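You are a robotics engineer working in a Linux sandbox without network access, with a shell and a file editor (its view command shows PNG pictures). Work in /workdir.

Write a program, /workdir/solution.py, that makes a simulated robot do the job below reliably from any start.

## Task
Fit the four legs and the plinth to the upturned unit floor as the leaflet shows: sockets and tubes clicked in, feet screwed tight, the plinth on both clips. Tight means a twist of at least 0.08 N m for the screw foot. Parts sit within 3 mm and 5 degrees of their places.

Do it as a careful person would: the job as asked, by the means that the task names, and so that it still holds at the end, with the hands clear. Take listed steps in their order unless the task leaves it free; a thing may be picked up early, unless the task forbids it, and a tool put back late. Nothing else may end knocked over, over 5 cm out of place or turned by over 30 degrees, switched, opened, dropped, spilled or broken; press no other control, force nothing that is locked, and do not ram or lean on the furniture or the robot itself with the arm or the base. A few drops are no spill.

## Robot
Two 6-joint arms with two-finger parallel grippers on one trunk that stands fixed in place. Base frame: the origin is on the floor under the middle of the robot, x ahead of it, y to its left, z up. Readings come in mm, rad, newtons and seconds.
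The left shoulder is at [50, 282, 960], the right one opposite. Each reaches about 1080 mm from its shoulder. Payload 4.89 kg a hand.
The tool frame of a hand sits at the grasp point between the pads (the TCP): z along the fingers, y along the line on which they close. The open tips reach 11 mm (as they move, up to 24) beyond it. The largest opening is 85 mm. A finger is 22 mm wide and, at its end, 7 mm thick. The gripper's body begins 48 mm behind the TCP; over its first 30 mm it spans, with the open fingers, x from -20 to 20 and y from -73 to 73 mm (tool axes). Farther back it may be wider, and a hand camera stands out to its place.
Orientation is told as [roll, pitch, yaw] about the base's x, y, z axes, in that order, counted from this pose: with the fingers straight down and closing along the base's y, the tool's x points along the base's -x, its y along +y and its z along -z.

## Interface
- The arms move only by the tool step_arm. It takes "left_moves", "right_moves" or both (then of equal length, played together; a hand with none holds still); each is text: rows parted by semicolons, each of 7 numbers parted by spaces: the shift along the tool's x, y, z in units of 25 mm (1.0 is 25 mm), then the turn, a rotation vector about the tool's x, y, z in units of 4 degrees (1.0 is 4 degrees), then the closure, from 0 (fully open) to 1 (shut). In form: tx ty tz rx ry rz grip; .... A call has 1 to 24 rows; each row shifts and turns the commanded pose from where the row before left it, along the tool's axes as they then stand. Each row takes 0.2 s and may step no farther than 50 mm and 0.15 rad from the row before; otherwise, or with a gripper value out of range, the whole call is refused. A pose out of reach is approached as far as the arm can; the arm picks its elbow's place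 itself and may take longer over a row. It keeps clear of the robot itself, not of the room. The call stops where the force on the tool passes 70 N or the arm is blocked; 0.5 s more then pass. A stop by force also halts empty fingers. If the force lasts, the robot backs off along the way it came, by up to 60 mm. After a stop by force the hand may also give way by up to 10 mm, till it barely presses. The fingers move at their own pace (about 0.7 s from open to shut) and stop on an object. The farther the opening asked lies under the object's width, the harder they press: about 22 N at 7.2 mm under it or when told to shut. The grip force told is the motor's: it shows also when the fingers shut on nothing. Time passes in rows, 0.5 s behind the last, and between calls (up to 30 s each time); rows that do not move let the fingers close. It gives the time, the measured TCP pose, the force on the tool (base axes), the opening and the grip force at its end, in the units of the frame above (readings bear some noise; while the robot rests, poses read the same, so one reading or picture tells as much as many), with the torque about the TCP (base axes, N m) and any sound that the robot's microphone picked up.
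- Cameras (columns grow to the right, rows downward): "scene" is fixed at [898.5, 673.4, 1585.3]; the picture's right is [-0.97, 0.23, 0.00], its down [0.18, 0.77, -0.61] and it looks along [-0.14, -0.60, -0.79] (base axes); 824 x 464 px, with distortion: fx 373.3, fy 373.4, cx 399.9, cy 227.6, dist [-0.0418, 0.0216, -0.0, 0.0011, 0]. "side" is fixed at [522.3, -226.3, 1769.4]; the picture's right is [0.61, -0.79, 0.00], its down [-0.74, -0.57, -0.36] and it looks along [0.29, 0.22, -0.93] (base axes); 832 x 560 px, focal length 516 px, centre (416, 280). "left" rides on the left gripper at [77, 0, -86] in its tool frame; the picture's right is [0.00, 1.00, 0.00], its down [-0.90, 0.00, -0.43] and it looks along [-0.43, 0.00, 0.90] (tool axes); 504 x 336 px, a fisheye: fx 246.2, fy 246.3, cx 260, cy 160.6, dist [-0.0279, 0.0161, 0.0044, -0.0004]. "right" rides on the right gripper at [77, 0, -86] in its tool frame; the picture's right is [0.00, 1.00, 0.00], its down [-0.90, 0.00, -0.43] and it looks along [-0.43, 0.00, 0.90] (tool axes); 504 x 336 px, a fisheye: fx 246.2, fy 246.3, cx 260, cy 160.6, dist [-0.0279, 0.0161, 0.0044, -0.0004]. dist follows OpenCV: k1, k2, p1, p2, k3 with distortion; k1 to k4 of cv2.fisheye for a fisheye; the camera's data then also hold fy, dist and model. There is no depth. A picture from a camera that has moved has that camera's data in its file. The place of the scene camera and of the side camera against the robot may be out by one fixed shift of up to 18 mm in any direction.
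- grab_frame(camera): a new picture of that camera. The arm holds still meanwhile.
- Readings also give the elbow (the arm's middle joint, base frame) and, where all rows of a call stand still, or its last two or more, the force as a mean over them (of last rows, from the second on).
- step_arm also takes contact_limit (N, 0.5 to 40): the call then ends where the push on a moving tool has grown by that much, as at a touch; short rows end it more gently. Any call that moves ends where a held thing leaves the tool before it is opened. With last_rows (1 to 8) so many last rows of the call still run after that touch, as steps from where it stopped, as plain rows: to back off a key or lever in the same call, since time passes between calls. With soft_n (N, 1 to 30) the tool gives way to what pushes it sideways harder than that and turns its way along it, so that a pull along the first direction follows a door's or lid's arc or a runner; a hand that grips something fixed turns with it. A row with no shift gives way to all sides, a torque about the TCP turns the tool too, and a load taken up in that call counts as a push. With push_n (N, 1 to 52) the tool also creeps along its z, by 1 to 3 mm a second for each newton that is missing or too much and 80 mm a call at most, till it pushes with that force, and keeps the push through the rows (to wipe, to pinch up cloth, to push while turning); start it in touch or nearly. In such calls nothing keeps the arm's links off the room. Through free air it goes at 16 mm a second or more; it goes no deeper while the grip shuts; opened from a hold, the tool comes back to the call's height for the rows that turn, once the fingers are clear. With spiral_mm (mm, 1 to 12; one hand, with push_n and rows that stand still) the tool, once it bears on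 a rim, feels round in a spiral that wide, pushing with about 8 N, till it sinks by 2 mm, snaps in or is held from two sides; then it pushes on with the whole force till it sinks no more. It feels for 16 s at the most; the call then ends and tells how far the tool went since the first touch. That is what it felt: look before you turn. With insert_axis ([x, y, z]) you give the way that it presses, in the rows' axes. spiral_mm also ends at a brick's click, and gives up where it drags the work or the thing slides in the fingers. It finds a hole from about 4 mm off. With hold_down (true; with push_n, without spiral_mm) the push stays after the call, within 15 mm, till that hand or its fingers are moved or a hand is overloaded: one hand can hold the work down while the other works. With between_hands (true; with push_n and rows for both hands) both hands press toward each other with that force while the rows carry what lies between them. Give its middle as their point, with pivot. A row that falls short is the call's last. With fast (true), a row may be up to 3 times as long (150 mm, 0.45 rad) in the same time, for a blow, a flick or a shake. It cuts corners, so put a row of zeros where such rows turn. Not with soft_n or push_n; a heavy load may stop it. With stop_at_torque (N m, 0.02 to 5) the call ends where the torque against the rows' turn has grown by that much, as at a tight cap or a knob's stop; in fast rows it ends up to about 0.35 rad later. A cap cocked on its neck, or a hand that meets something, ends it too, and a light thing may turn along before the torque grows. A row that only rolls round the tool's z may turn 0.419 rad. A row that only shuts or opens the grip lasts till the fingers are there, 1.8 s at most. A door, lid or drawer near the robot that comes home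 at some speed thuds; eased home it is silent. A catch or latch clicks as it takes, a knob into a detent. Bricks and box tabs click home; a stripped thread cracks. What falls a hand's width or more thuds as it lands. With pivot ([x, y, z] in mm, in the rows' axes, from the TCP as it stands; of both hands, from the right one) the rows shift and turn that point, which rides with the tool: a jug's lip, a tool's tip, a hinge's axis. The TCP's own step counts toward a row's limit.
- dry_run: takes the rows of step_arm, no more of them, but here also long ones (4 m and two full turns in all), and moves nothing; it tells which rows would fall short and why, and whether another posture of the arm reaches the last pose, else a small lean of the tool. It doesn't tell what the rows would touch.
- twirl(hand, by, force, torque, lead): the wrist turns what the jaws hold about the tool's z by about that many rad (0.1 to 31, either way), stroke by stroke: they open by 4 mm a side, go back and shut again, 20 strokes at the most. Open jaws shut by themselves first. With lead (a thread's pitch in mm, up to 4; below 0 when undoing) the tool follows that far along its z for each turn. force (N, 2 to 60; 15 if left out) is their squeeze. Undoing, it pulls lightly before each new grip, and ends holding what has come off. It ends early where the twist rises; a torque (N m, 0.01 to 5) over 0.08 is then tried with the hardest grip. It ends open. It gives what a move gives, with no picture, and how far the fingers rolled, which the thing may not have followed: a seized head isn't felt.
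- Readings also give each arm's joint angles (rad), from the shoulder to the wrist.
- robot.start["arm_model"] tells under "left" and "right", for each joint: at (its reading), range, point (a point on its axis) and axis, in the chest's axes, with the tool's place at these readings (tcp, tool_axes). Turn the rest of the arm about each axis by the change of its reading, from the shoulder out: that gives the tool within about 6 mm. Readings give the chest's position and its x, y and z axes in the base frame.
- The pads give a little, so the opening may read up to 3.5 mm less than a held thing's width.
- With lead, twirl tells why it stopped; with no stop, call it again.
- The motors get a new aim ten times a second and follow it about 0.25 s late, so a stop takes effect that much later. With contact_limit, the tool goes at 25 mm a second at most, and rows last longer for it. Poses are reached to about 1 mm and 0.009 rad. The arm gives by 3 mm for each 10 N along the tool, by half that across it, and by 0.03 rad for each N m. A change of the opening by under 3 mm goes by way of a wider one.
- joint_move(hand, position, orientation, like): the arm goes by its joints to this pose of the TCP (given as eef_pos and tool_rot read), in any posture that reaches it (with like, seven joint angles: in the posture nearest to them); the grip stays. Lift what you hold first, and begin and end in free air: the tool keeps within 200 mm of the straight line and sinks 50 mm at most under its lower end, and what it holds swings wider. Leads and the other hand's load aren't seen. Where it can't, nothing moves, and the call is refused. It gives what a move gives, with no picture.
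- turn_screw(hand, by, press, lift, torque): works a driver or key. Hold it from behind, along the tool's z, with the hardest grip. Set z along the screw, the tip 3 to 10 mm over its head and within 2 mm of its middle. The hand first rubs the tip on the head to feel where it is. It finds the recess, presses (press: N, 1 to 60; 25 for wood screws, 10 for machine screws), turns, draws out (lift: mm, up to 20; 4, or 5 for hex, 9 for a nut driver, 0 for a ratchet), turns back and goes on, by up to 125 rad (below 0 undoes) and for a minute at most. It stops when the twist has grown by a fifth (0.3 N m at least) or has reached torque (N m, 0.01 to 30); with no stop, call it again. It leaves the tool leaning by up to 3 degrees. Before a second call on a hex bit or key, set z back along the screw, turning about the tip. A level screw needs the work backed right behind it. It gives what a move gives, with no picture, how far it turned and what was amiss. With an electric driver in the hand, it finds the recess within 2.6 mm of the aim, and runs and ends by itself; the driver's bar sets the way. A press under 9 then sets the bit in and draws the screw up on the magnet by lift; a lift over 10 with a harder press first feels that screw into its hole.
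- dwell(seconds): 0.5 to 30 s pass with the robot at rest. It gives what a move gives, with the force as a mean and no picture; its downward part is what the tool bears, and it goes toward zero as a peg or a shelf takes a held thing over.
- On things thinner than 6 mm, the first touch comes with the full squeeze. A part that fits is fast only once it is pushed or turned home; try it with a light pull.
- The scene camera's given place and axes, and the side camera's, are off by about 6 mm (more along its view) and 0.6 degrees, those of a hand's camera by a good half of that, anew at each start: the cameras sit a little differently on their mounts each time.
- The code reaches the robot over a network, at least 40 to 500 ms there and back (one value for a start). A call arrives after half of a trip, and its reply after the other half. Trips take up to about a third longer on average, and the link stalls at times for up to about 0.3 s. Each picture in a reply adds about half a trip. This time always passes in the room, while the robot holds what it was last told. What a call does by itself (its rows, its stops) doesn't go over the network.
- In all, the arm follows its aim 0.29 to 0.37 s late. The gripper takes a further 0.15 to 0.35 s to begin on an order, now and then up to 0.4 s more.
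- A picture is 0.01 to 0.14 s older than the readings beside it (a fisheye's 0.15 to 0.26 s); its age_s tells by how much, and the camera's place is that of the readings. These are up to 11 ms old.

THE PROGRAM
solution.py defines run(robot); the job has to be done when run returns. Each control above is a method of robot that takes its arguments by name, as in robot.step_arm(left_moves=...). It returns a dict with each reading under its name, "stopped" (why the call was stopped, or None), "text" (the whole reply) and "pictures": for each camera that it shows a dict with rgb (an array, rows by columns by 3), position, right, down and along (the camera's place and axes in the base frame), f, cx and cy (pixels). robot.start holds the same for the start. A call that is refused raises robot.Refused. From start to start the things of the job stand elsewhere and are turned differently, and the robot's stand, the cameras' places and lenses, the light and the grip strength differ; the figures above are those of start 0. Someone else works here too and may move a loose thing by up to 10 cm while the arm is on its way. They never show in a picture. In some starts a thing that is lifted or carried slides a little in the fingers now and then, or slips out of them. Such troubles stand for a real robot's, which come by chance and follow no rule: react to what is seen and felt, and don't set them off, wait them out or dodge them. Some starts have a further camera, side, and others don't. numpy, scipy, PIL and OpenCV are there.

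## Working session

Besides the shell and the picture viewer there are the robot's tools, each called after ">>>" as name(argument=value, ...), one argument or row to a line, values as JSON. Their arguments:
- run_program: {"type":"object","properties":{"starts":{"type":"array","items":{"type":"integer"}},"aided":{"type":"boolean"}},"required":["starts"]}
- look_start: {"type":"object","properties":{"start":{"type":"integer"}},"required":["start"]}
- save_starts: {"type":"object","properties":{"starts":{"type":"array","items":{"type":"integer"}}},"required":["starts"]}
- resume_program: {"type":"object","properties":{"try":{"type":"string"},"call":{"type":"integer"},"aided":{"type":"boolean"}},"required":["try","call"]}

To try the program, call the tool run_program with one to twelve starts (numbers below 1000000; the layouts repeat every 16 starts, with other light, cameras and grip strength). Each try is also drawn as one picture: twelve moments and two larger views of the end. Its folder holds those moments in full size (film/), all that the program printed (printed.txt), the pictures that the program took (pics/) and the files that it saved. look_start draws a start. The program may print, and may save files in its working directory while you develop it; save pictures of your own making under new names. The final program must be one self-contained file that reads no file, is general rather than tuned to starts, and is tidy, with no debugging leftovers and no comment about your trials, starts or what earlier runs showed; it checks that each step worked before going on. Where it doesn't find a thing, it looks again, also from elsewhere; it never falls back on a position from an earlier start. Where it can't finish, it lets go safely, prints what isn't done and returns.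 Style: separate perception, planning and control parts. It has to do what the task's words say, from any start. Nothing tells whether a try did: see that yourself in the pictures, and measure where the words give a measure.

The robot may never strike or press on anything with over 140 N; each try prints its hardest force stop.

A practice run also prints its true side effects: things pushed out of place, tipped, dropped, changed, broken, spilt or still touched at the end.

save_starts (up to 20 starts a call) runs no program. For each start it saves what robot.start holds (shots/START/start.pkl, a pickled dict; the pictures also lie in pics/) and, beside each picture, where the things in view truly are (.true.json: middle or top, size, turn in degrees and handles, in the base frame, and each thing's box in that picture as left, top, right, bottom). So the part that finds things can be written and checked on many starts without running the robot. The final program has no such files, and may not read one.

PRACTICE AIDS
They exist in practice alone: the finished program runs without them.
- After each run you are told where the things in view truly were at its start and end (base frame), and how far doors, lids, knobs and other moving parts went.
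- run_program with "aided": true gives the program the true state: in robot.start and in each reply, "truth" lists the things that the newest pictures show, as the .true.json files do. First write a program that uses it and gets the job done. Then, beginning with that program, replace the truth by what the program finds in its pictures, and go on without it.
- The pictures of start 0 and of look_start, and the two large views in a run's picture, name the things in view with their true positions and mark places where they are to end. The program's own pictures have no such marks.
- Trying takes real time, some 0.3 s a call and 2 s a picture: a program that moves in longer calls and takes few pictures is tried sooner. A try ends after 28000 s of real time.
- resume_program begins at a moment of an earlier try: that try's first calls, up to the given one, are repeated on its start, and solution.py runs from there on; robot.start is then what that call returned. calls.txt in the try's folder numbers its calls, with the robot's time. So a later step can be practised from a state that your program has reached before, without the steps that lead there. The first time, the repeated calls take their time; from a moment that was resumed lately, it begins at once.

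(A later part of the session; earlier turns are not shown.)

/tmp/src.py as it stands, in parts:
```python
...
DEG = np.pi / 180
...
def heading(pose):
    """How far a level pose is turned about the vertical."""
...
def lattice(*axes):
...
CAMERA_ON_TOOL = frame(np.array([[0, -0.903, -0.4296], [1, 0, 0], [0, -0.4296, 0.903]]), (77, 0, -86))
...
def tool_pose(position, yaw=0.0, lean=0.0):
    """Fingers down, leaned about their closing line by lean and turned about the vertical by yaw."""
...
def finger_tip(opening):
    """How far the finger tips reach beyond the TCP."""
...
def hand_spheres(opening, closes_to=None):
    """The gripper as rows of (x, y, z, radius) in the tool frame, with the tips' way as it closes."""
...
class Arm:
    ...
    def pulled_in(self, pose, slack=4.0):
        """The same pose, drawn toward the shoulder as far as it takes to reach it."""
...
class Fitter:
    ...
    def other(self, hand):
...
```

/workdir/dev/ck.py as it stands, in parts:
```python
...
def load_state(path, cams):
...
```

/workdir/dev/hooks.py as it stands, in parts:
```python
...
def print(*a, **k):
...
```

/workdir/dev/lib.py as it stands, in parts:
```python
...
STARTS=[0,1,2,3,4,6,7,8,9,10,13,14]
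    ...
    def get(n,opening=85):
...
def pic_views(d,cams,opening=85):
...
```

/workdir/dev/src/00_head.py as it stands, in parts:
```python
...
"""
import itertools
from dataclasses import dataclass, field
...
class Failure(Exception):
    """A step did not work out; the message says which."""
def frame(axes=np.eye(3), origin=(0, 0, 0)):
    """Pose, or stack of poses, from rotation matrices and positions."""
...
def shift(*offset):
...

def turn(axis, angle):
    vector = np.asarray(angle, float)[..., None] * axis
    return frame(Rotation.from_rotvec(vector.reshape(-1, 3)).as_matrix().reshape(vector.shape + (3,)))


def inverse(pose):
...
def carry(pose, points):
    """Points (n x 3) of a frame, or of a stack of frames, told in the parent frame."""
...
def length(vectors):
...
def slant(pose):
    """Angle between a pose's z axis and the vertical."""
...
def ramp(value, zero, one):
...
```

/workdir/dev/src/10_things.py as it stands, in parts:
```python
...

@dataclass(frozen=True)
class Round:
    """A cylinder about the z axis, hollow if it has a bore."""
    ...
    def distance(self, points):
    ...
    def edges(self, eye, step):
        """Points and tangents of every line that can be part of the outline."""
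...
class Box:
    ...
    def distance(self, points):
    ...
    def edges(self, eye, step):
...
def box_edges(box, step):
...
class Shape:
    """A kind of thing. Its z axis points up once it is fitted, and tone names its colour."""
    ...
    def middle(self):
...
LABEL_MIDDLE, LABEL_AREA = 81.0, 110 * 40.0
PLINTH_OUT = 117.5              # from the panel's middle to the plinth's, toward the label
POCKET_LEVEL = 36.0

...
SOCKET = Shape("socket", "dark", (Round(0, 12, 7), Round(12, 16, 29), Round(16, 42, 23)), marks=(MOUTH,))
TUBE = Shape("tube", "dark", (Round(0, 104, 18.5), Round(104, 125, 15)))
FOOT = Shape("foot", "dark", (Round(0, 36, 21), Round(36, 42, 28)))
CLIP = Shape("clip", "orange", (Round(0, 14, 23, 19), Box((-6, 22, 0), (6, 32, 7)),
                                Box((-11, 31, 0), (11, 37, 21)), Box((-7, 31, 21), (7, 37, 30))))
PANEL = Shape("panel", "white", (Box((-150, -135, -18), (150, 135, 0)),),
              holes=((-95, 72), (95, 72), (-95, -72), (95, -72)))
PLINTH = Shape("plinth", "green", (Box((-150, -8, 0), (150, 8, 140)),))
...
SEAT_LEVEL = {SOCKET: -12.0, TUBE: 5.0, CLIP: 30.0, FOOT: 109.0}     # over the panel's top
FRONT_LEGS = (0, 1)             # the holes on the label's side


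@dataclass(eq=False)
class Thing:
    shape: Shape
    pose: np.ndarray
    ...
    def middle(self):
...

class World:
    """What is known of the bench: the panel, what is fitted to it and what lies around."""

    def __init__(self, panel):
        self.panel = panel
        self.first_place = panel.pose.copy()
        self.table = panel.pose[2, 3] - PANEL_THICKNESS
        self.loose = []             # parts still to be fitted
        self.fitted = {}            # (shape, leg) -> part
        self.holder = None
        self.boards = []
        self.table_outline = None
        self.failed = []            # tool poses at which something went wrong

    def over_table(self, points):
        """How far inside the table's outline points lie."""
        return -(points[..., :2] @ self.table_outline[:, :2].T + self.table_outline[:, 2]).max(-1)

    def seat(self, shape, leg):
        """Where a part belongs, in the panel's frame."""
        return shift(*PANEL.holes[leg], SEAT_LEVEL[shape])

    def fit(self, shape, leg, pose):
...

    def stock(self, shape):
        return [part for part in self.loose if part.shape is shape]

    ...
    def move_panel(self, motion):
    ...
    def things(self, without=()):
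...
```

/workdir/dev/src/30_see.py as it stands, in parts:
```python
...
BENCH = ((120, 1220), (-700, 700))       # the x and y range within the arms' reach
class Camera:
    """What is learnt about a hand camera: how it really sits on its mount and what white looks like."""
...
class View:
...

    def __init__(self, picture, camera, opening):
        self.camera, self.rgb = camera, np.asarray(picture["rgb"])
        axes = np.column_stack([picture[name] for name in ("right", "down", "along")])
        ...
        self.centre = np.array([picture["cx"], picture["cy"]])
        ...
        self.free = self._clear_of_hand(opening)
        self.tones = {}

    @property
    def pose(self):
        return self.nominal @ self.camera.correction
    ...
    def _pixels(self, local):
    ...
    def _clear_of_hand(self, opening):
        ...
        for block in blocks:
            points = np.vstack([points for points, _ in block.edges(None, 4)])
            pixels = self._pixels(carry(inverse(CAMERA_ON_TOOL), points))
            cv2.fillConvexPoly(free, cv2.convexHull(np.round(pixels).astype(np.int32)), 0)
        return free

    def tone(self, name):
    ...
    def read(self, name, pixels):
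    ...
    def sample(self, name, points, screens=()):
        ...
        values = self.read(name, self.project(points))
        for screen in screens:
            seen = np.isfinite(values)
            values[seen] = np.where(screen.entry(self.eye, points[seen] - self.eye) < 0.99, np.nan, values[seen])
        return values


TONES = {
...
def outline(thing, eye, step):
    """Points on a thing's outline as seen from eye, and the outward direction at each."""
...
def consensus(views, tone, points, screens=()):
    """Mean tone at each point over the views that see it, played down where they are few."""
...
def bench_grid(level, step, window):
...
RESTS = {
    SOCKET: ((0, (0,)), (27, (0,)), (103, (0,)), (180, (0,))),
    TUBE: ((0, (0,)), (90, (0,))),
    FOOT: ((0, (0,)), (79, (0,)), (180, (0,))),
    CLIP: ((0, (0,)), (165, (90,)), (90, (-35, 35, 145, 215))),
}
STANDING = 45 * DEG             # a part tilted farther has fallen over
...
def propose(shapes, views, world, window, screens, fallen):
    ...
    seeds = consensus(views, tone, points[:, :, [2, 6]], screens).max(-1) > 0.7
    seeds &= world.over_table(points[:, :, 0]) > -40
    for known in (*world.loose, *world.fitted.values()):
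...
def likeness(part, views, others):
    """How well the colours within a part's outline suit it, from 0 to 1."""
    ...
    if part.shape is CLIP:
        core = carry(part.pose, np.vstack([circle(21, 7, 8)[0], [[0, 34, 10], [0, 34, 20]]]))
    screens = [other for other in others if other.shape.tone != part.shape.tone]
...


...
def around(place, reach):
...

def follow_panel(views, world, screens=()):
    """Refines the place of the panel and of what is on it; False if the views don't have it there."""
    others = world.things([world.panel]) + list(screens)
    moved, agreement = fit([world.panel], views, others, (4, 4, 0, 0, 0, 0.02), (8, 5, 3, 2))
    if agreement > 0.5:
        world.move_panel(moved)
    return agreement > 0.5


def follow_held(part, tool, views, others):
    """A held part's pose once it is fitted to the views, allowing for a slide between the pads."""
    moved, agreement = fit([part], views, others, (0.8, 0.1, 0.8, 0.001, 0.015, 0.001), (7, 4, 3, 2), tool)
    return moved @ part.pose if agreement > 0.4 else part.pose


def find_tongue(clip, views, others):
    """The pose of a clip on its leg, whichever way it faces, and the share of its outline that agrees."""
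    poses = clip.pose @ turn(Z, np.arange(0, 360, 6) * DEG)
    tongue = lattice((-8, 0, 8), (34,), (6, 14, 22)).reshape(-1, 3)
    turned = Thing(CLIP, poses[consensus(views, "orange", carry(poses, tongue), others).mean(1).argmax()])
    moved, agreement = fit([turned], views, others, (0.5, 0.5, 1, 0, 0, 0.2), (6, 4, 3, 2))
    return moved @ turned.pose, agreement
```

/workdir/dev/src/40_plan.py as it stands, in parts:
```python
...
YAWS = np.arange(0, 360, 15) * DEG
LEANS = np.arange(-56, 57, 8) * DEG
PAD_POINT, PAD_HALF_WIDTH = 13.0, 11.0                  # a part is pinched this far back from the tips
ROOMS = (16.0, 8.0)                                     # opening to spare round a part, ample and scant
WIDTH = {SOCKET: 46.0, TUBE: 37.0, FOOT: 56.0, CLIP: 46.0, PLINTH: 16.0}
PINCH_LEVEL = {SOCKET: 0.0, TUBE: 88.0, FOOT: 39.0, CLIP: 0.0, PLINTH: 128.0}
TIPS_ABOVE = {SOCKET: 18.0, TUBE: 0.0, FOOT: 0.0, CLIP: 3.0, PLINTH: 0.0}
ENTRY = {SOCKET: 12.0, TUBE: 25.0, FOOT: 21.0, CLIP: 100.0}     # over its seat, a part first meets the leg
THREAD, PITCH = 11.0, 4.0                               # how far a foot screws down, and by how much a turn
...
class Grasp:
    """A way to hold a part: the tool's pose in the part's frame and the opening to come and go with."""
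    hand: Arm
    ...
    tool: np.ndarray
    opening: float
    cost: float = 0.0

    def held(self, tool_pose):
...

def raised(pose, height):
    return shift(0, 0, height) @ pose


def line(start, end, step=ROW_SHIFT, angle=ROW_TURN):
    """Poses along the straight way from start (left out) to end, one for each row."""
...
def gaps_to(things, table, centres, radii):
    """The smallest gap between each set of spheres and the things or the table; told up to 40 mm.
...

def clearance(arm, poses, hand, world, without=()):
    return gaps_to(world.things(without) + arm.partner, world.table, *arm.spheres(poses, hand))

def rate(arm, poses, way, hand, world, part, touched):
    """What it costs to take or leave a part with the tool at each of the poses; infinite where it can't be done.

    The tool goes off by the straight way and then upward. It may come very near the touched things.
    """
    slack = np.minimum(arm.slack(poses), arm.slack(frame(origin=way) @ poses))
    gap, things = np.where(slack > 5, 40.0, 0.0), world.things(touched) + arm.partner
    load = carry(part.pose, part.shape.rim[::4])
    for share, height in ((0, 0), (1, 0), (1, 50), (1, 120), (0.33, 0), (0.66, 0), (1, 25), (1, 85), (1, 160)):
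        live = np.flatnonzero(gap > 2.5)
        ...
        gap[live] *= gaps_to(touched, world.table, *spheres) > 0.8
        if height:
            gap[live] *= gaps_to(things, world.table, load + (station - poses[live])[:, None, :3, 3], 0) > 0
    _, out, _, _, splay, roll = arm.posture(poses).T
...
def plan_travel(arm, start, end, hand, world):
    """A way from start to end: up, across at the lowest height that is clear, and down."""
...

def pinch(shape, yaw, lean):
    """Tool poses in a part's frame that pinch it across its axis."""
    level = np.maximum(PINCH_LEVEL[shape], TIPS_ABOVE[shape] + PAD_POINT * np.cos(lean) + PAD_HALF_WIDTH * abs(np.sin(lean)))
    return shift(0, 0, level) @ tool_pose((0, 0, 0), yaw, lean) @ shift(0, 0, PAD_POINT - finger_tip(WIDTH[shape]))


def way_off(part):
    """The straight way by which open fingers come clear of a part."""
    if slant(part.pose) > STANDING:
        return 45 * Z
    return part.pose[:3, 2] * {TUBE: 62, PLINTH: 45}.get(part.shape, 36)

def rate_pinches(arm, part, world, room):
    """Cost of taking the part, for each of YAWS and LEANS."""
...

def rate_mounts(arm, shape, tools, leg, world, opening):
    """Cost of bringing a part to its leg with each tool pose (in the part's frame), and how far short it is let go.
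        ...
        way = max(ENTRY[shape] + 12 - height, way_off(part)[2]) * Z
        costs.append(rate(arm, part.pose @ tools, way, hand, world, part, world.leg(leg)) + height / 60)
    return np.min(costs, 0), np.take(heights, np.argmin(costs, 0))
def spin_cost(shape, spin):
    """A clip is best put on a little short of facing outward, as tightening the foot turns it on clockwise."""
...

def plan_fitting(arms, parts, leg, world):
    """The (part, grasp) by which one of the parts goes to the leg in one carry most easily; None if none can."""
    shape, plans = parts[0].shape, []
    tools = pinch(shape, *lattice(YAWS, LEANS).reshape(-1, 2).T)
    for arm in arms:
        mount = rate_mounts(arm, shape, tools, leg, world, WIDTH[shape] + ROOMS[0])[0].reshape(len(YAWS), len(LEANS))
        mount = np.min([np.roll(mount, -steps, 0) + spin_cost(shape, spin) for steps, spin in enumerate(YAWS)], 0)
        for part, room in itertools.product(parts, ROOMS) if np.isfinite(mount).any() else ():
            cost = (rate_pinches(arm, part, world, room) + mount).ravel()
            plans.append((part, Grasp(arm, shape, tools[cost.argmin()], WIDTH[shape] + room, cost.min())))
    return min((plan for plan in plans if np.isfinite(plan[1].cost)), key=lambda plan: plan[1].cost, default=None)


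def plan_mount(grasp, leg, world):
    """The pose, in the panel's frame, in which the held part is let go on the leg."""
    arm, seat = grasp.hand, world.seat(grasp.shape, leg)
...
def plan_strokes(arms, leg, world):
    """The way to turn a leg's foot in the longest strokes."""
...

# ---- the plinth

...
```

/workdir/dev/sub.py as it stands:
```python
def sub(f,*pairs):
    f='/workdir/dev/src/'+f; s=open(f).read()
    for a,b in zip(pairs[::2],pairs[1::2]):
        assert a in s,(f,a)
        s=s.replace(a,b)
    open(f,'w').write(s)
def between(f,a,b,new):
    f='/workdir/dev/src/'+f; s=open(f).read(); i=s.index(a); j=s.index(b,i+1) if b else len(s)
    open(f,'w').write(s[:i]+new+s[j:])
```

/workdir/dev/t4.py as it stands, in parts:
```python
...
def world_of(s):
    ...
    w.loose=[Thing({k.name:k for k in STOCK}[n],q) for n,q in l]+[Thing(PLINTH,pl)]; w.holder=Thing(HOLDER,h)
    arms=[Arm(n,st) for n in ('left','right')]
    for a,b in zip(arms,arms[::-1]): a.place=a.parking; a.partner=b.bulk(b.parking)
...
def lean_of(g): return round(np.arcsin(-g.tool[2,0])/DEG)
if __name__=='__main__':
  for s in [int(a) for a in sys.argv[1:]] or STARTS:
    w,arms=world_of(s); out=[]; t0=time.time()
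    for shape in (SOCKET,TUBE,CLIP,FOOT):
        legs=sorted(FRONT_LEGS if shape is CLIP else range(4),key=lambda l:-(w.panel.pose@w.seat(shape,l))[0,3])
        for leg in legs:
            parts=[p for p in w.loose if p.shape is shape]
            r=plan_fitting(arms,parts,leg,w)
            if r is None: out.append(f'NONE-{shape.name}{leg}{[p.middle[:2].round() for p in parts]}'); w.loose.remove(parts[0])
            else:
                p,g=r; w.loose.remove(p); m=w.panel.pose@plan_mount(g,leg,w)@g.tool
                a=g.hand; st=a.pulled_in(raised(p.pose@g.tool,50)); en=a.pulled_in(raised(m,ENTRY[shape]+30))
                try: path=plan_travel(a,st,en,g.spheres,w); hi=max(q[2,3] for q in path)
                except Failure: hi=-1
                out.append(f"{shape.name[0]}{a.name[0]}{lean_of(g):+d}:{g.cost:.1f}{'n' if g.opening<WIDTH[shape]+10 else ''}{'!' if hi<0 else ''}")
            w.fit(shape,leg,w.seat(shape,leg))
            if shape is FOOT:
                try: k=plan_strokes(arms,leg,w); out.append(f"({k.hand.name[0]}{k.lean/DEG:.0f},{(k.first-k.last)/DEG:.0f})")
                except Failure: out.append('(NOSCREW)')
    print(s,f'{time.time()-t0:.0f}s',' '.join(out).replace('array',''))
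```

```bash
cd /workdir; python - <<'E'
exec(open('/workdir/dev/sub.py').read())
between('10_things.py','CLIP = Shape','PANEL = Shape','''CLIP = Shape("clip", "orange", (Round(0, 14, 23, 19), Box((-7.5, 22, 0.5), (7.5, 35, 8)),
                                Box((-10.3, 34.3, 2), (10.3, 36.7, 24)), Box((-6.5, 34.3, 23), (6.5, 36.7, 30))))
''')
sub('30_see.py','lattice((-8, 0, 8), (34,), (6, 14, 22))','lattice((-8, 0, 8), (35.5,), (6, 14, 22))','[[0, 34, 10], [0, 34, 20]]','[[0, 30, 5], [0, 35.5, 14]]')
E
cat > /tmp/a.py <<'E'
exec(open('/workdir/dev/lib.py').read())
cams={'left':Camera(),'right':Camera()}; w,_=load_state('dev/s7.pkl',list(cams.values()))
V=pic_views('013_start7',cams)
for k,leg,yaw in [(0,0,-104),(1,0,-57),(2,0,-79),(3,0,-90),(4,0,-93),(5,1,-79),(6,1,-88),(7,1,-94)]:
    c=w.fitted[CLIP,leg]; o=w.things([c]); r=[]
    for vs in (V[3*k:3*k+3],V[3*k:3*k+2],V[3*k+1:3*k+3]):
        p,a=find_tongue(c,vs,o); r+=[heading(p)/DEG-yaw,a*10]
    print(np.array(r),p[:3,3]-c.pose[:3,3])
E
python /tmp/a.py
```

```text
[-0.5  8.  -0.4  8.6 -0.3  8.1] [-0.5  0.  -0.2]
[ 0.6  6.5  0.9  6.  -1.3  7.6] [ 0.2  0.4 -0.7]
[-0.3  6.7 -0.4  6.9  0.1  8.1] [0.4 0.3 0.1]
[-0.4  8.3 -0.2  8.8  0.8  8.7] [-0.1  0.1 -0.5]
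[0.5 7.5 0.3 8.6 1.7 8.4] [-0.4  0.2 -0.7]
[0.1 8.3 0.4 8.1 0.4 8.7] [ 0.7 -0.2  0. ]
[ 0.2  8.9  0.6  8.5 -0.1  8.9] [ 0.4  0.4 -0.5]
[0.7 8.3 1.7 8.  0.6 8.7] [ 0.6  0.4 -0.6]
```

```bash
cd /workdir; python - <<'E'
exec(open('/workdir/dev/sub.py').read())
# ---------------- things
between('10_things.py','        self.loose = []','    def over_table','''        self.loose = []             # parts still to be fitted
        self.fitted = {}            # (shape, leg) -> part
        self.holder = None
        self.boards = []
        self.table_outline = None
        self.work_area = None       # the outline round the parts as they were laid out
        self.failed = []            # tool poses at which something went wrong

''')
between('10_things.py','    def over_table','    def seat(','')
sub('10_things.py','class World:','''def inside(outline, points):
    """How far points lie inside a convex outline, given as lines (a, b, c)."""
    return -(points[..., :2] @ outline[:, :2].T + outline[:, 2]).max(-1)


class World:''','''    def stock(self''','''    def leg_under(self, part):
        """The leg on which an upright part stands, or None."""
        offsets = length(carry(inverse(self.panel.pose), part.middle[None])[:, :2] - PANEL.holes)
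        return int(offsets.argmin()) if offsets.min() < 6 and slant(part.pose) < 10 * DEG else None

    def finished(self, panel_pose):
        """The bench as it will be with all legs on and the panel at this pose."""
        world = copy.copy(self)
        world.panel, world.loose, world.fitted = Thing(PANEL, panel_pose), self.stock(PLINTH), {}
        for shape, leg in PLACES:
            world.fit(shape, leg, world.seat(shape, leg))
        return world

    def stock(self''','''FRONT_LEGS = (0, 1)             # the holes on the label's side
''','''FRONT_LEGS = (0, 1)             # the holes on the label's side
PLACES = [(shape, leg) for shape in SEAT_LEVEL for leg in (FRONT_LEGS if shape is CLIP else range(4))]
ENTRY = {SOCKET: 12.0, TUBE: 25.0, CLIP: 100.0, FOOT: 21.0}          # over its seat, a part first meets the leg
THREAD, PITCH = 11.0, 4.0       # how far a foot screws down, and by how much in a turn
PLINTH_SEAT = shift(0, 117, 0)
''','PLINTH_OUT = 117.5              # from the panel\'s middle to the plinth\'s, toward the label\n','')
sub('00_head.py','import itertools','import copy\nimport itertools')
# ---------------- perception
sub('30_see.py','world.over_table(points[:, :, 0])','inside(world.table_outline, points[:, :, 0])',
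'''    def __init__(self, picture, camera, opening):''','''    def __init__(self, picture, camera, opening, screens=()):''',
'''        self.tones = {}

    @property
    def pose''','''        for screen in screens:
            self._hide(carry(inverse(self.pose) @ screen.pose, screen.shape.rim), self.free)
        self.tones = {}

    @property
    def pose''','''            points = np.vstack([points for points, _ in block.edges(None, 4)])
            pixels = self._pixels(carry(inverse(CAMERA_ON_TOOL), points))
            cv2.fillConvexPoly(free, cv2.convexHull(np.round(pixels).astype(np.int32)), 0)
        return free
''','''            self._hide(carry(inverse(CAMERA_ON_TOOL), box_edges(block, 4)[0]), free)
        return free

    def _hide(self, local, free):
        pixels = self._pixels(local[local[:, 2] > 0])
        if len(pixels):
            cv2.fillConvexPoly(free, cv2.convexHull(np.round(pixels).astype(np.int32)), 0)
''')
between('30_see.py','def follow_panel(','def follow_held(','''def follow_panel(views, world, screens=()):
    """Corrects the place of the panel and of what is on it; False if the views don't have it near there.

    A single view is less exact than the several that it was found from, so it only tells of a clear shift.
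    """
    others = world.things([world.panel]) + list(screens)
    moved, agreement = fit([world.panel], views, others, (4, 4, 0, 0, 0, 0.02), (8, 5, 3, 2))
    holes = carry(world.panel.pose, np.pad(PANEL.holes, ((0, 0), (0, 1))))
    if agreement > 0.5 and length(carry(moved, holes) - holes).max() > (2.5 if len(views) < 3 else 0.7):
        world.move_panel(moved)
    return agreement > 0.5


def seek_panel(views, world):
    """Finds the panel again after it has been shifted and turned a little; False if that fails."""
    pose = world.panel.pose
    points = bench_grid(pose[2, 3], 5, around(pose[:3, 3], 340))[:, :, 0]
    bright, cells = np.float32(consensus(views, "white", points) > 0.6), 5 * lattice(*[np.arange(-43, 44)] * 2, [0])[:, :, 0]
    guesses = []
    for yaw in heading(pose) + np.arange(-45, 46, 3) * DEG:
        gap = Thing(PANEL, turn(Z, yaw)).distance(cells - 9 * Z)
        score = cv2.matchTemplate(bright, np.float32((gap < 0) - 2.0 * (gap > 0) * (gap < 15)), cv2.TM_CCORR)
        spot = np.add(np.unravel_index(score.argmax(), score.shape), 43)
        guesses.append((score.max(), shift(*points[tuple(spot)]) @ turn(Z, yaw)))
    world.move_panel(max(guesses, key=lambda guess: guess[0])[1] @ inverse(pose))
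    if follow_panel(views, world) and follow_panel(views, world):
        return True
    world.move_panel(pose @ inverse(world.panel.pose))
    return False


def find_on_leg(shape, leg, views, world):
    """A part of this shape as the views show it on the leg, at or a little above its seat; None if they don't."""
    seat = world.panel.pose @ world.seat(shape, leg)
    others = world.things([world.fitted.get((shape, leg))])
    part = Thing(shape, raised(seat, 5 * (shape is FOOT)), views)
    if shape is CLIP:
        part.pose, agreement = find_tongue(part, views, others)
    else:
        moved, agreement = fit([part], views, others, (1.5, 1.5, 4, 0.01, 0.01, 0), (9, 6, 4, 3))
        part.pose = moved @ part.pose
    part.merit = agreement * likeness(part, views, others)
    return part if part.merit > 0.35 else None


''')
sub('00_head.py','def turn(','def raised(pose, height):\n    return shift(0, 0, height) @ pose\n\n\ndef turn(')
# ---------------- planning
between('40_plan.py','ENTRY = {','@dataclass\nclass Grasp','''# A part that lies on its head is pinched elsewhere: (width, level).
HEAD_DOWN_PINCH = {SOCKET: (58.0, 14.0), TUBE: (37.0, 30.0), FOOT: (42.0, 13.0), CLIP: (46.0, 4.0)}


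''')
sub('40_plan.py','def raised(pose, height):\n    return shift(0, 0, height) @ pose\n\n\n','',
'''the tool's pose in the part's frame and the opening to come and go with."""''','''the tool's pose in the part's frame, the width pinched and the room left round it."""''',
'''    opening: float
    cost: float = 0.0
''','''    width: float
    room: float
    cost: float

    @property
    def opening(self):
        return self.width + self.room
''','''def clearance(arm, poses, hand, world, without=()):
    return gaps_to(world.things(without) + arm.partner, world.table,''','''def clearance(arm, poses, hand, world):
    """The gap that is left at each pose of a move, over whatever low things may lie unseen on the table."""
    return gaps_to(world.things() + arm.partner, world.table + 25,''')
between('40_plan.py','def pinch(','def way_off','''def pinch(shape, yaw, lean):
    """Tool poses in a part's frame that pinch it across its axis."""
    corner = PAD_POINT * np.cos(lean) + PAD_HALF_WIDTH * abs(np.sin(lean))
    width, level = WIDTH[shape], np.maximum(PINCH_LEVEL[shape], TIPS_ABOVE[shape] + corner)
    if np.min(np.abs(lean)) > 100 * DEG:
        width, level = HEAD_DOWN_PINCH[shape]
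    return shift(0, 0, level) @ tool_pose((0, 0, 0), yaw, lean) @ shift(0, 0, PAD_POINT - finger_tip(width))


''')
between('40_plan.py','def rate_pinches(','def rate_mounts(','''def rate_pinches(arm, part, world, room, leans=LEANS):
    """The grasps of a part for each of YAWS and leans, with what it costs to take it so."""
    yaw, lean = lattice(YAWS, leans).reshape(-1, 2).T
    width = HEAD_DOWN_PINCH[part.shape][0] if abs(leans).min() > 100 * DEG else WIDTH[part.shape]
    tools = pinch(part.shape, yaw, lean)
    poses = part.pose @ tools
    cost = rate(arm, poses, way_off(part), hand_spheres(width + room, width), world, part, [part])
    steep = np.maximum(np.arccos(np.clip(-poses[:, 2, 2], -1, 1)), abs(lean) * (abs(lean) < 60 * DEG))
    cost += (steep / 0.9) ** 2 + 0.4 * steep + 1.5 * (room < ROOMS[0]) + abs(poses[:, 2, 1])
    if part.shape is CLIP:
        shut = hand_spheres(width)
        cost += 2.0 * (abs(np.sin(yaw)) < np.cos(35 * DEG))
        cost[(part.distance(carry(poses, shut[:, :3])) - shut[:, 3]).min(1) < -0.5] = np.inf
        cost[abs(np.sin(yaw)) < np.cos(62 * DEG)] = np.inf
    return [Grasp(arm, part.shape, tool, width, room, each) for tool, each in zip(tools, cost)]


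''')
between('40_plan.py','def plan_fitting(','def plan_mount(','''def plan_fitting(arms, parts, leg, world):
    """The (part, grasp) by which one of the parts goes to the leg in one carry most easily; None if none can."""
    shape, plans = parts[0].shape, []
    tools = pinch(shape, *lattice(YAWS, LEANS).reshape(-1, 2).T)
    for arm in arms:
        mount = rate_mounts(arm, shape, tools, leg, world, WIDTH[shape] + ROOMS[0])[0].reshape(len(YAWS), len(LEANS))
        mount = np.min([np.roll(mount, -steps, 0) + spin_cost(shape, spin) for steps, spin in enumerate(YAWS)], 0)
        for part, room in itertools.product(parts, ROOMS) if np.isfinite(mount).any() else ():
            for grasp, extra in zip(rate_pinches(arm, part, world, room), mount.ravel()):
                grasp.cost += extra
                plans.append((part, grasp))
    return min((plan for plan in plans if np.isfinite(plan[1].cost)), key=lambda plan: plan[1].cost, default=None)


''')
sub('40_plan.py','def rate_mounts(arm, shape, tools, leg, world, opening):','def rate_mounts(arm, shape, tools, leg, world, opening):',
'''        costs.append(rate(arm, part.pose @ tools, way, hand, world, part, world.leg(leg)) + height / 60)''','''        touched = world.leg(leg) + [other for other in world.stock(shape) if world.leg_under(other) == leg]
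        costs.append(rate(arm, part.pose @ tools, way, hand, world, part, touched) + height / 60)''')
between('40_plan.py','# ---- the plinth',None,'''# ---- putting a part down for a while

def free_spots(world, part, keep_clear):
    """The best few places on the table to put a part, and what each costs; keep_clear are points to stay off."""
    points = bench_grid(world.table + 10, 20, BENCH).reshape(-1, 3)
    points = points[inside(world.work_area, points) > -10]
    room = np.min([thing.distance(points) for thing in world.things([part])], 0)
    cost = 2 * ramp(room, 130, 45) + ramp(points[:, 0], 700, 950) + abs(points[:, 1] - world.panel.pose[1, 3]) / 500
    cost += length(points - part.middle) / 1500 + np.where(room > (75 if slant(part.pose) > STANDING else 45), 0, np.inf)
    for point in keep_clear:
        cost[length((points - point)[:, :2]) < 130] = np.inf
    spots = []
    while len(spots) < 8 and np.isfinite(cost).any():
        spots.append((points[cost.argmin()], cost.min()))
        cost[length(points - spots[-1][0]) < 70] = np.inf
    return spots


def plan_set_down(grasp, part, world, keep_clear=()):
    """Where to leave a held part, upright if it can be and else on its side: (cost, its pose)."""
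    turned = tool_pose((0, 0, 0), *lattice(YAWS, np.arange(-56, 57, 4) * DEG).reshape(-1, 2).T)
    poses = turned @ inverse(grasp.tool)
    tilts = slant(poses)
    sides = [tilt * DEG for tilt, _ in RESTS[part.shape] if 60 < tilt < 120]
    rest = 0 if tilts.min() < 30 * DEG else min(sides[0], 60 * DEG) if part.shape is CLIP else sides[0]
    fitting = abs(tilts - rest) < abs(tilts - rest).min() + 1 * DEG
    poses, turned = poses[fitting], turned[fitting]
    rims = carry(poses, part.shape.rim)
    poses[:, :3, 3] -= np.column_stack([rims.mean(1)[:, :2], rims[..., 2].min(1)])
    facing = 0.5 * (1 + poses[:, 0, 2]) if rest else abs(poses[:, 1, 1]) * (part.shape is CLIP)
    hand, best = hand_spheres(grasp.opening, grasp.width), (np.inf, None)
    for spot, extra in free_spots(world, part, keep_clear):
        placed = shift(*spot[:2], world.table + 0.5) @ poses
        cost = rate(grasp.hand, placed @ grasp.tool, 60 * Z, hand, world, Thing(part.shape, placed[0]), [part])
        cost += extra + facing + 2 * rest + abs(tilts - rest).min() * 4
        if cost.min() < best[0]:
            best = cost.min(), placed[cost.argmin()]
    return best


def all_grasps(arms, part, world):
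    """The cheapest feasible grasp of a part for each arm and lean, the cheapest first."""
    families = [LEANS]
    if slant(part.pose) > STANDING:
        families += [np.array([-90, -75, 75, 90]) * DEG, np.array([-150, -135, -120, 120, 135, 150]) * DEG]
    grasps = []
    for arm, leans in itertools.product(arms, families):
        options = [rate_pinches(arm, part, world, room, leans) for room in ROOMS]
        for index in range(len(leans)):
            grasps.append(min((grasp for each in options for grasp in each[index::len(leans)]), key=lambda g: g.cost))
    return sorted((grasp for grasp in grasps if np.isfinite(grasp.cost)), key=lambda grasp: grasp.cost)


def plan_relay(arms, part, world, keep_clear=()):
    """The (part, grasp, pose) that takes a part to a better place or a better way up; None if there is none."""
    def steepness(grasp):
        return max(np.arccos(-grasp.tool[2, 2]) - LEANS.max() - 0.01, 0)

    plans = []
    for grasp in sorted(all_grasps(arms, part, world), key=lambda grasp: grasp.cost + 3 * (steepness(grasp) > 0))[:10]:
        cost, pose = plan_set_down(grasp, part, world, keep_clear)
        if pose is not None:
            plans.append((grasp.cost + cost, (part, grasp, pose)))
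        if len(plans) == 4:
            break
    return min(plans, key=lambda plan: plan[0])[1] if plans else None


def plan_way_clear(arms, parts, world):
    """A relay of one of the parts or, where none can be taken, of a part that is in the way; None if neither."""
    for part in parts:
        if plan := plan_relay(arms, part, world):
            return plan
    for part, count in itertools.product(parts, (1, 2)):
        near = [other for other in world.loose if other is not part and other.shape is not PLINTH]
        near = sorted(near, key=lambda other: length(other.middle - part.middle))[:5 - count]
        for blockers in itertools.combinations(near, count):
            cleared = copy.copy(world)
            cleared.loose = [other for other in world.loose if other not in blockers]
            for grasp in all_grasps(arms, part, cleared)[:1]:
                corridor = carry(part.pose @ grasp.tool, -np.outer((0, 80, 160), Z))
                for blocker in blockers:
                    if plan := plan_relay(arms, blocker, world, corridor):
                        return plan
    return None


# ---- the plinth

PLINTH_READY = shift(0, 10, 31) @ PLINTH_SEAT       # clear of the tongues, the pockets just above them
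PLINTH_RUN_IN = 300.0                               # it comes in lengthways, in front of the legs


def plinth_pinches(steepest=52):
    """Tool poses in the plinth's frame that pinch its top edge, and what each costs."""
    leans = np.arange(-steepest, steepest + 1, 4) * DEG
    offset, yaw, lean = lattice((-20, -10, 0, 10, 20), (0, np.pi), leans).reshape(-1, 3).T
    return shift(offset, 0, 0) @ pinch(PLINTH, yaw, lean), abs(offset) / 25 + (lean / 0.9) ** 2 + 0.4 * abs(lean)


def plan_plinth(arms, plinth, world):
    """The grasp that takes the plinth from where it stands onto the clips; None if there is none."""
    (tools, effort), plans = plinth_pinches(), []
    hand, seat = hand_spheres(WIDTH[PLINTH] + ROOMS[0], WIDTH[PLINTH]), world.panel.pose @ PLINTH_SEAT
    way = (world.panel.pose @ PLINTH_READY - seat)[:3, 3]
    for arm in arms:
        cost = effort + rate(arm, plinth.pose @ tools, way_off(plinth), hand, world, plinth, [plinth])
        cost += rate(arm, seat @ tools, way, hand, world, None, [plinth])
        plans.append(Grasp(arm, PLINTH, tools[cost.argmin()], WIDTH[PLINTH], ROOMS[0], cost.min()))
    return min((plan for plan in plans if np.isfinite(plan.cost)), key=lambda plan: plan.cost, default=None)


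def plan_run_in(grasp, world):
    """Tool poses along which the held plinth comes in front of the legs, from whichever side is clearer."""
    ways, share = [], np.linspace(1, 0, 16)
    for side in (-1, 1):
        aside = shift(side * PLINTH_RUN_IN * share, 6 * ramp(share, 0, 0.2), 10 * ramp(share, 0, 0.5))
        poses = world.panel.pose @ aside @ PLINTH_READY @ grasp.tool
        slack = grasp.hand.slack(poses)
        ways.append((min(clearance(grasp.hand, poses, grasp.spheres, world).min(), slack.min()) + slack[0] / 1000, poses))
    room, poses = max(ways, key=lambda way: way[0])
    if room < 1:
        raise Failure("no clear way for the plinth to the legs")
    return list(poses)


# ---- bringing the panel within reach

MOST_SHIFT, MOST_TURN = 38.0, 22 * DEG      # the panel stays this near to where it was laid
DRAG_RADIUS = 110.0                         # the mean lever of the friction under the panel


def dragged(pose, leg, steps):
    """The panel's poses, for each of the directions, as it is dragged step by step by one socket."""
    poses = []
    for step in steps:
        lever = carry(pose, np.array([[*PANEL.holes[leg], 0]]))[..., 0, :] - pose[..., :3, 3]
        across = np.cross(Z, lever)
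        spin = np.sum(across * step, -1) / (DRAG_RADIUS ** 2 + length(lever) ** 2)
        pose = frame(origin=pose[..., :3, 3] + step - spin[..., None] * across) @ turn(Z, spin) @ frame(pose[..., :3, :3])
        poses.append(pose)
    return np.array(poses)


def plan_drag(arms, world):
    """A (leg, grasp, offset) that brings the plinth's seat nearer to the arm that fetches it; None if none helps."""
    plinth, panel = world.stock(PLINTH)[0], world.panel.pose
    plan = plan_plinth(arms, plinth, world.finished(panel))
    tools = plinth_pinches(36)[0]
    arm = max(arms, key=lambda arm: arm.slack(plinth.pose @ tools).max())
    tools = tools[arm.slack(plinth.pose @ tools) > 5][::3]
    if (plan and plan.cost < 3) or not len(tools):
        return None

    def worth(poses):
        return np.minimum(arm.slack((poses @ PLINTH_READY)[..., None, :, :] @ tools).max(-1), 30)

    directions = np.stack([np.cos(YAWS), np.sin(YAWS), 0 * YAWS], -1)
    rim, drags = PANEL.rim[PANEL.rim[:, 2] == -18][::2] + 9 * Z, []
    for leg in range(4):
        poses = dragged(panel, leg, [6 * directions] * 12)
        change = inverse(world.first_place) @ poses
        gaps = [thing.distance(carry(poses, rim)).min(-1) - min(thing.distance(carry(panel, rim)).min() - 1, 12)
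                for thing in world.things([world.panel, *world.fitted.values()])]
        allowed = (np.min(gaps, 0) > 0) & (length(change[..., :3, 3]) < MOST_SHIFT) & (abs(heading(change)) < MOST_TURN)
        gain = (worth(poses) - worth(panel) - 0.3 * np.arange(12)[:, None]) * np.logical_and.accumulate(allowed)
        step, way = np.unravel_index(gain.argmax(), gain.shape)
        drags.append((gain.max(), leg, 6 * (step + 1) * directions[way]))
    for gain, leg, offset in sorted(drags, key=lambda drag: -drag[0]):
        socket = world.fitted[SOCKET, leg]
        for grasp in all_grasps(arms, socket, world) if gain > 8 else ():
            end = frame(origin=offset) @ socket.pose @ grasp.tool
            if np.isfinite(rate(grasp.hand, end[None], 36 * Z, hand_spheres(grasp.opening), world, None, [socket])[0]):
                return leg, grasp, offset
    return None
''')
sub('40_plan.py','''    load = carry(part.pose, part.shape.rim[::4])
''','','''        if height:
''','''        if height and part:
            load = carry(part.pose, part.shape.rim[::4])
''','''It may come very near the touched things.''','''It may come very near the touched things.
    The part, if one is given, has to come clear along the same way.''')
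E
python - <<'E'
s=open('/workdir/dev/t4.py').read()
i=s.index("if __name__")
s=s[:i].replace("    arms=[Arm","    w.work_area=ConvexHull([t.middle[:2] for t in w.loose if t.shape is not PLINTH]).equations\n    arms=[Arm")+'''if __name__=='__main__':
  for s in [int(a) for a in sys.argv[1:]] or STARTS:
    w,arms=world_of(s); out=[]; t0=time.time()
    for shape in (SOCKET,TUBE,CLIP,FOOT):
        for _ in range(3*(shape is TUBE)):
            d=plan_drag(arms,w)
            if d:
                P=dragged(w.panel.pose,d[0],[d[2]/10]*10)[-1]; w.move_panel(P@inverse(w.panel.pose)); c=inverse(w.first_place)@P
                out.append(f'DRAG{d[0]}{d[1].hand.name[0]}{d[2][:2].round()}->{length(c[:3,3]):.0f}mm,{heading(c)/DEG:.0f}deg')
            else: break
        legs=sorted(FRONT_LEGS if shape is CLIP else range(4),key=lambda l:-(w.panel.pose@w.seat(shape,l))[0,3])
        for leg in legs:
            for _ in range(4):
                r=plan_fitting(arms,w.stock(shape),leg,w)
                if r: break
                q=plan_way_clear(arms,w.stock(shape),w)
                if not q: break
                out.append(f'RELAY {q[0].shape.name}{q[0].middle[:2].round()}->{q[2][:2,3].round()}'); q[0].pose=q[2]
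            if r is None: out.append(f'NONE-{shape.name}{leg}'); w.loose.remove(w.stock(shape)[0])
            else:
                p,g=r; w.loose.remove(p); m=w.panel.pose@plan_mount(g,leg,w)@g.tool
                a=g.hand; st=a.pulled_in(raised(p.pose@g.tool,50)); en=a.pulled_in(raised(m,ENTRY[shape]+30))
                try: path=plan_travel(a,st,en,g.spheres,w); hi=max(q[2,3] for q in path)
                except Failure: hi=-1
                if g.cost>2+2*(shape is CLIP) or hi<0: out.append(f"{shape.name[0]}{a.name[0]}{lean_of(g):+d}:{g.cost:.1f}{'n' if g.room<10 else ''}{'!' if hi<0 else ''}")
            w.fit(shape,leg,w.seat(shape,leg))
            if shape is FOOT:
                try: k=plan_strokes(arms,leg,w); out+=[f"({k.hand.name[0]}{k.lean/DEG:.0f},{(k.first-k.last)/DEG:.0f})"]*bool(k.lean)
                except Failure: out.append('(NOSCREW)')
    pl=w.stock(PLINTH)[0]; g=plan_plinth(arms,pl,w); w.loose=[]
    if g:
        out.append(f'P{lean_of(g)}:{g.cost:.1f}')
        try: r=plan_run_in(g,w); plan_travel(g.hand,raised(pl.pose@g.tool,45),r[0],g.spheres,w)
        except Failure as e: out.append(str(e))
    else: out.append('NOPLINTH')
    print(s,f'{time.time()-t0:.0f}s',' '.join(out).replace('array',''))
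'''
open('/workdir/dev/t4.py','w').write(s)
E
(python dev/t4.py 0 1 2 3 4 6 > /tmp/o1 2>&1 & python dev/t4.py 7 8 9 10 13 14 > /tmp/o2 2>&1; wait); cat /tmp/o1 /tmp/o2
```

```text
0 16s DRAG3l[-41.  11.]->28mm,-9deg P32:2.3
1 20s P12:0.8
2 15s DRAG3r[-35.   9.]->22mm,-8deg tl+48:2.6 P32:2.4
3 19s sr+48:2.1 P12:0.8
4 17s DRAG3l[-52.  30.]->30mm,-15deg DRAG2l[23.  6.]->21mm,-21deg P36:2.8
6 17s DRAG1r[-23.  -6.]->13mm,-6deg P28:2.3
7 16s P28:1.8
8 15s DRAG3r[-35.   9.]->20mm,-9deg tl+48:2.1 (l6,165) P28:2.3
9 19s NOPLINTH
10 15s DRAG0l[ 15. -26.]->16mm,-7deg tl+40:2.2 (l6,172) P36:3.1
13 18s DRAG1r[-16.  -9.]->8mm,-5deg P32:2.2
14 16s NONE-socket3 P0:0.6
```

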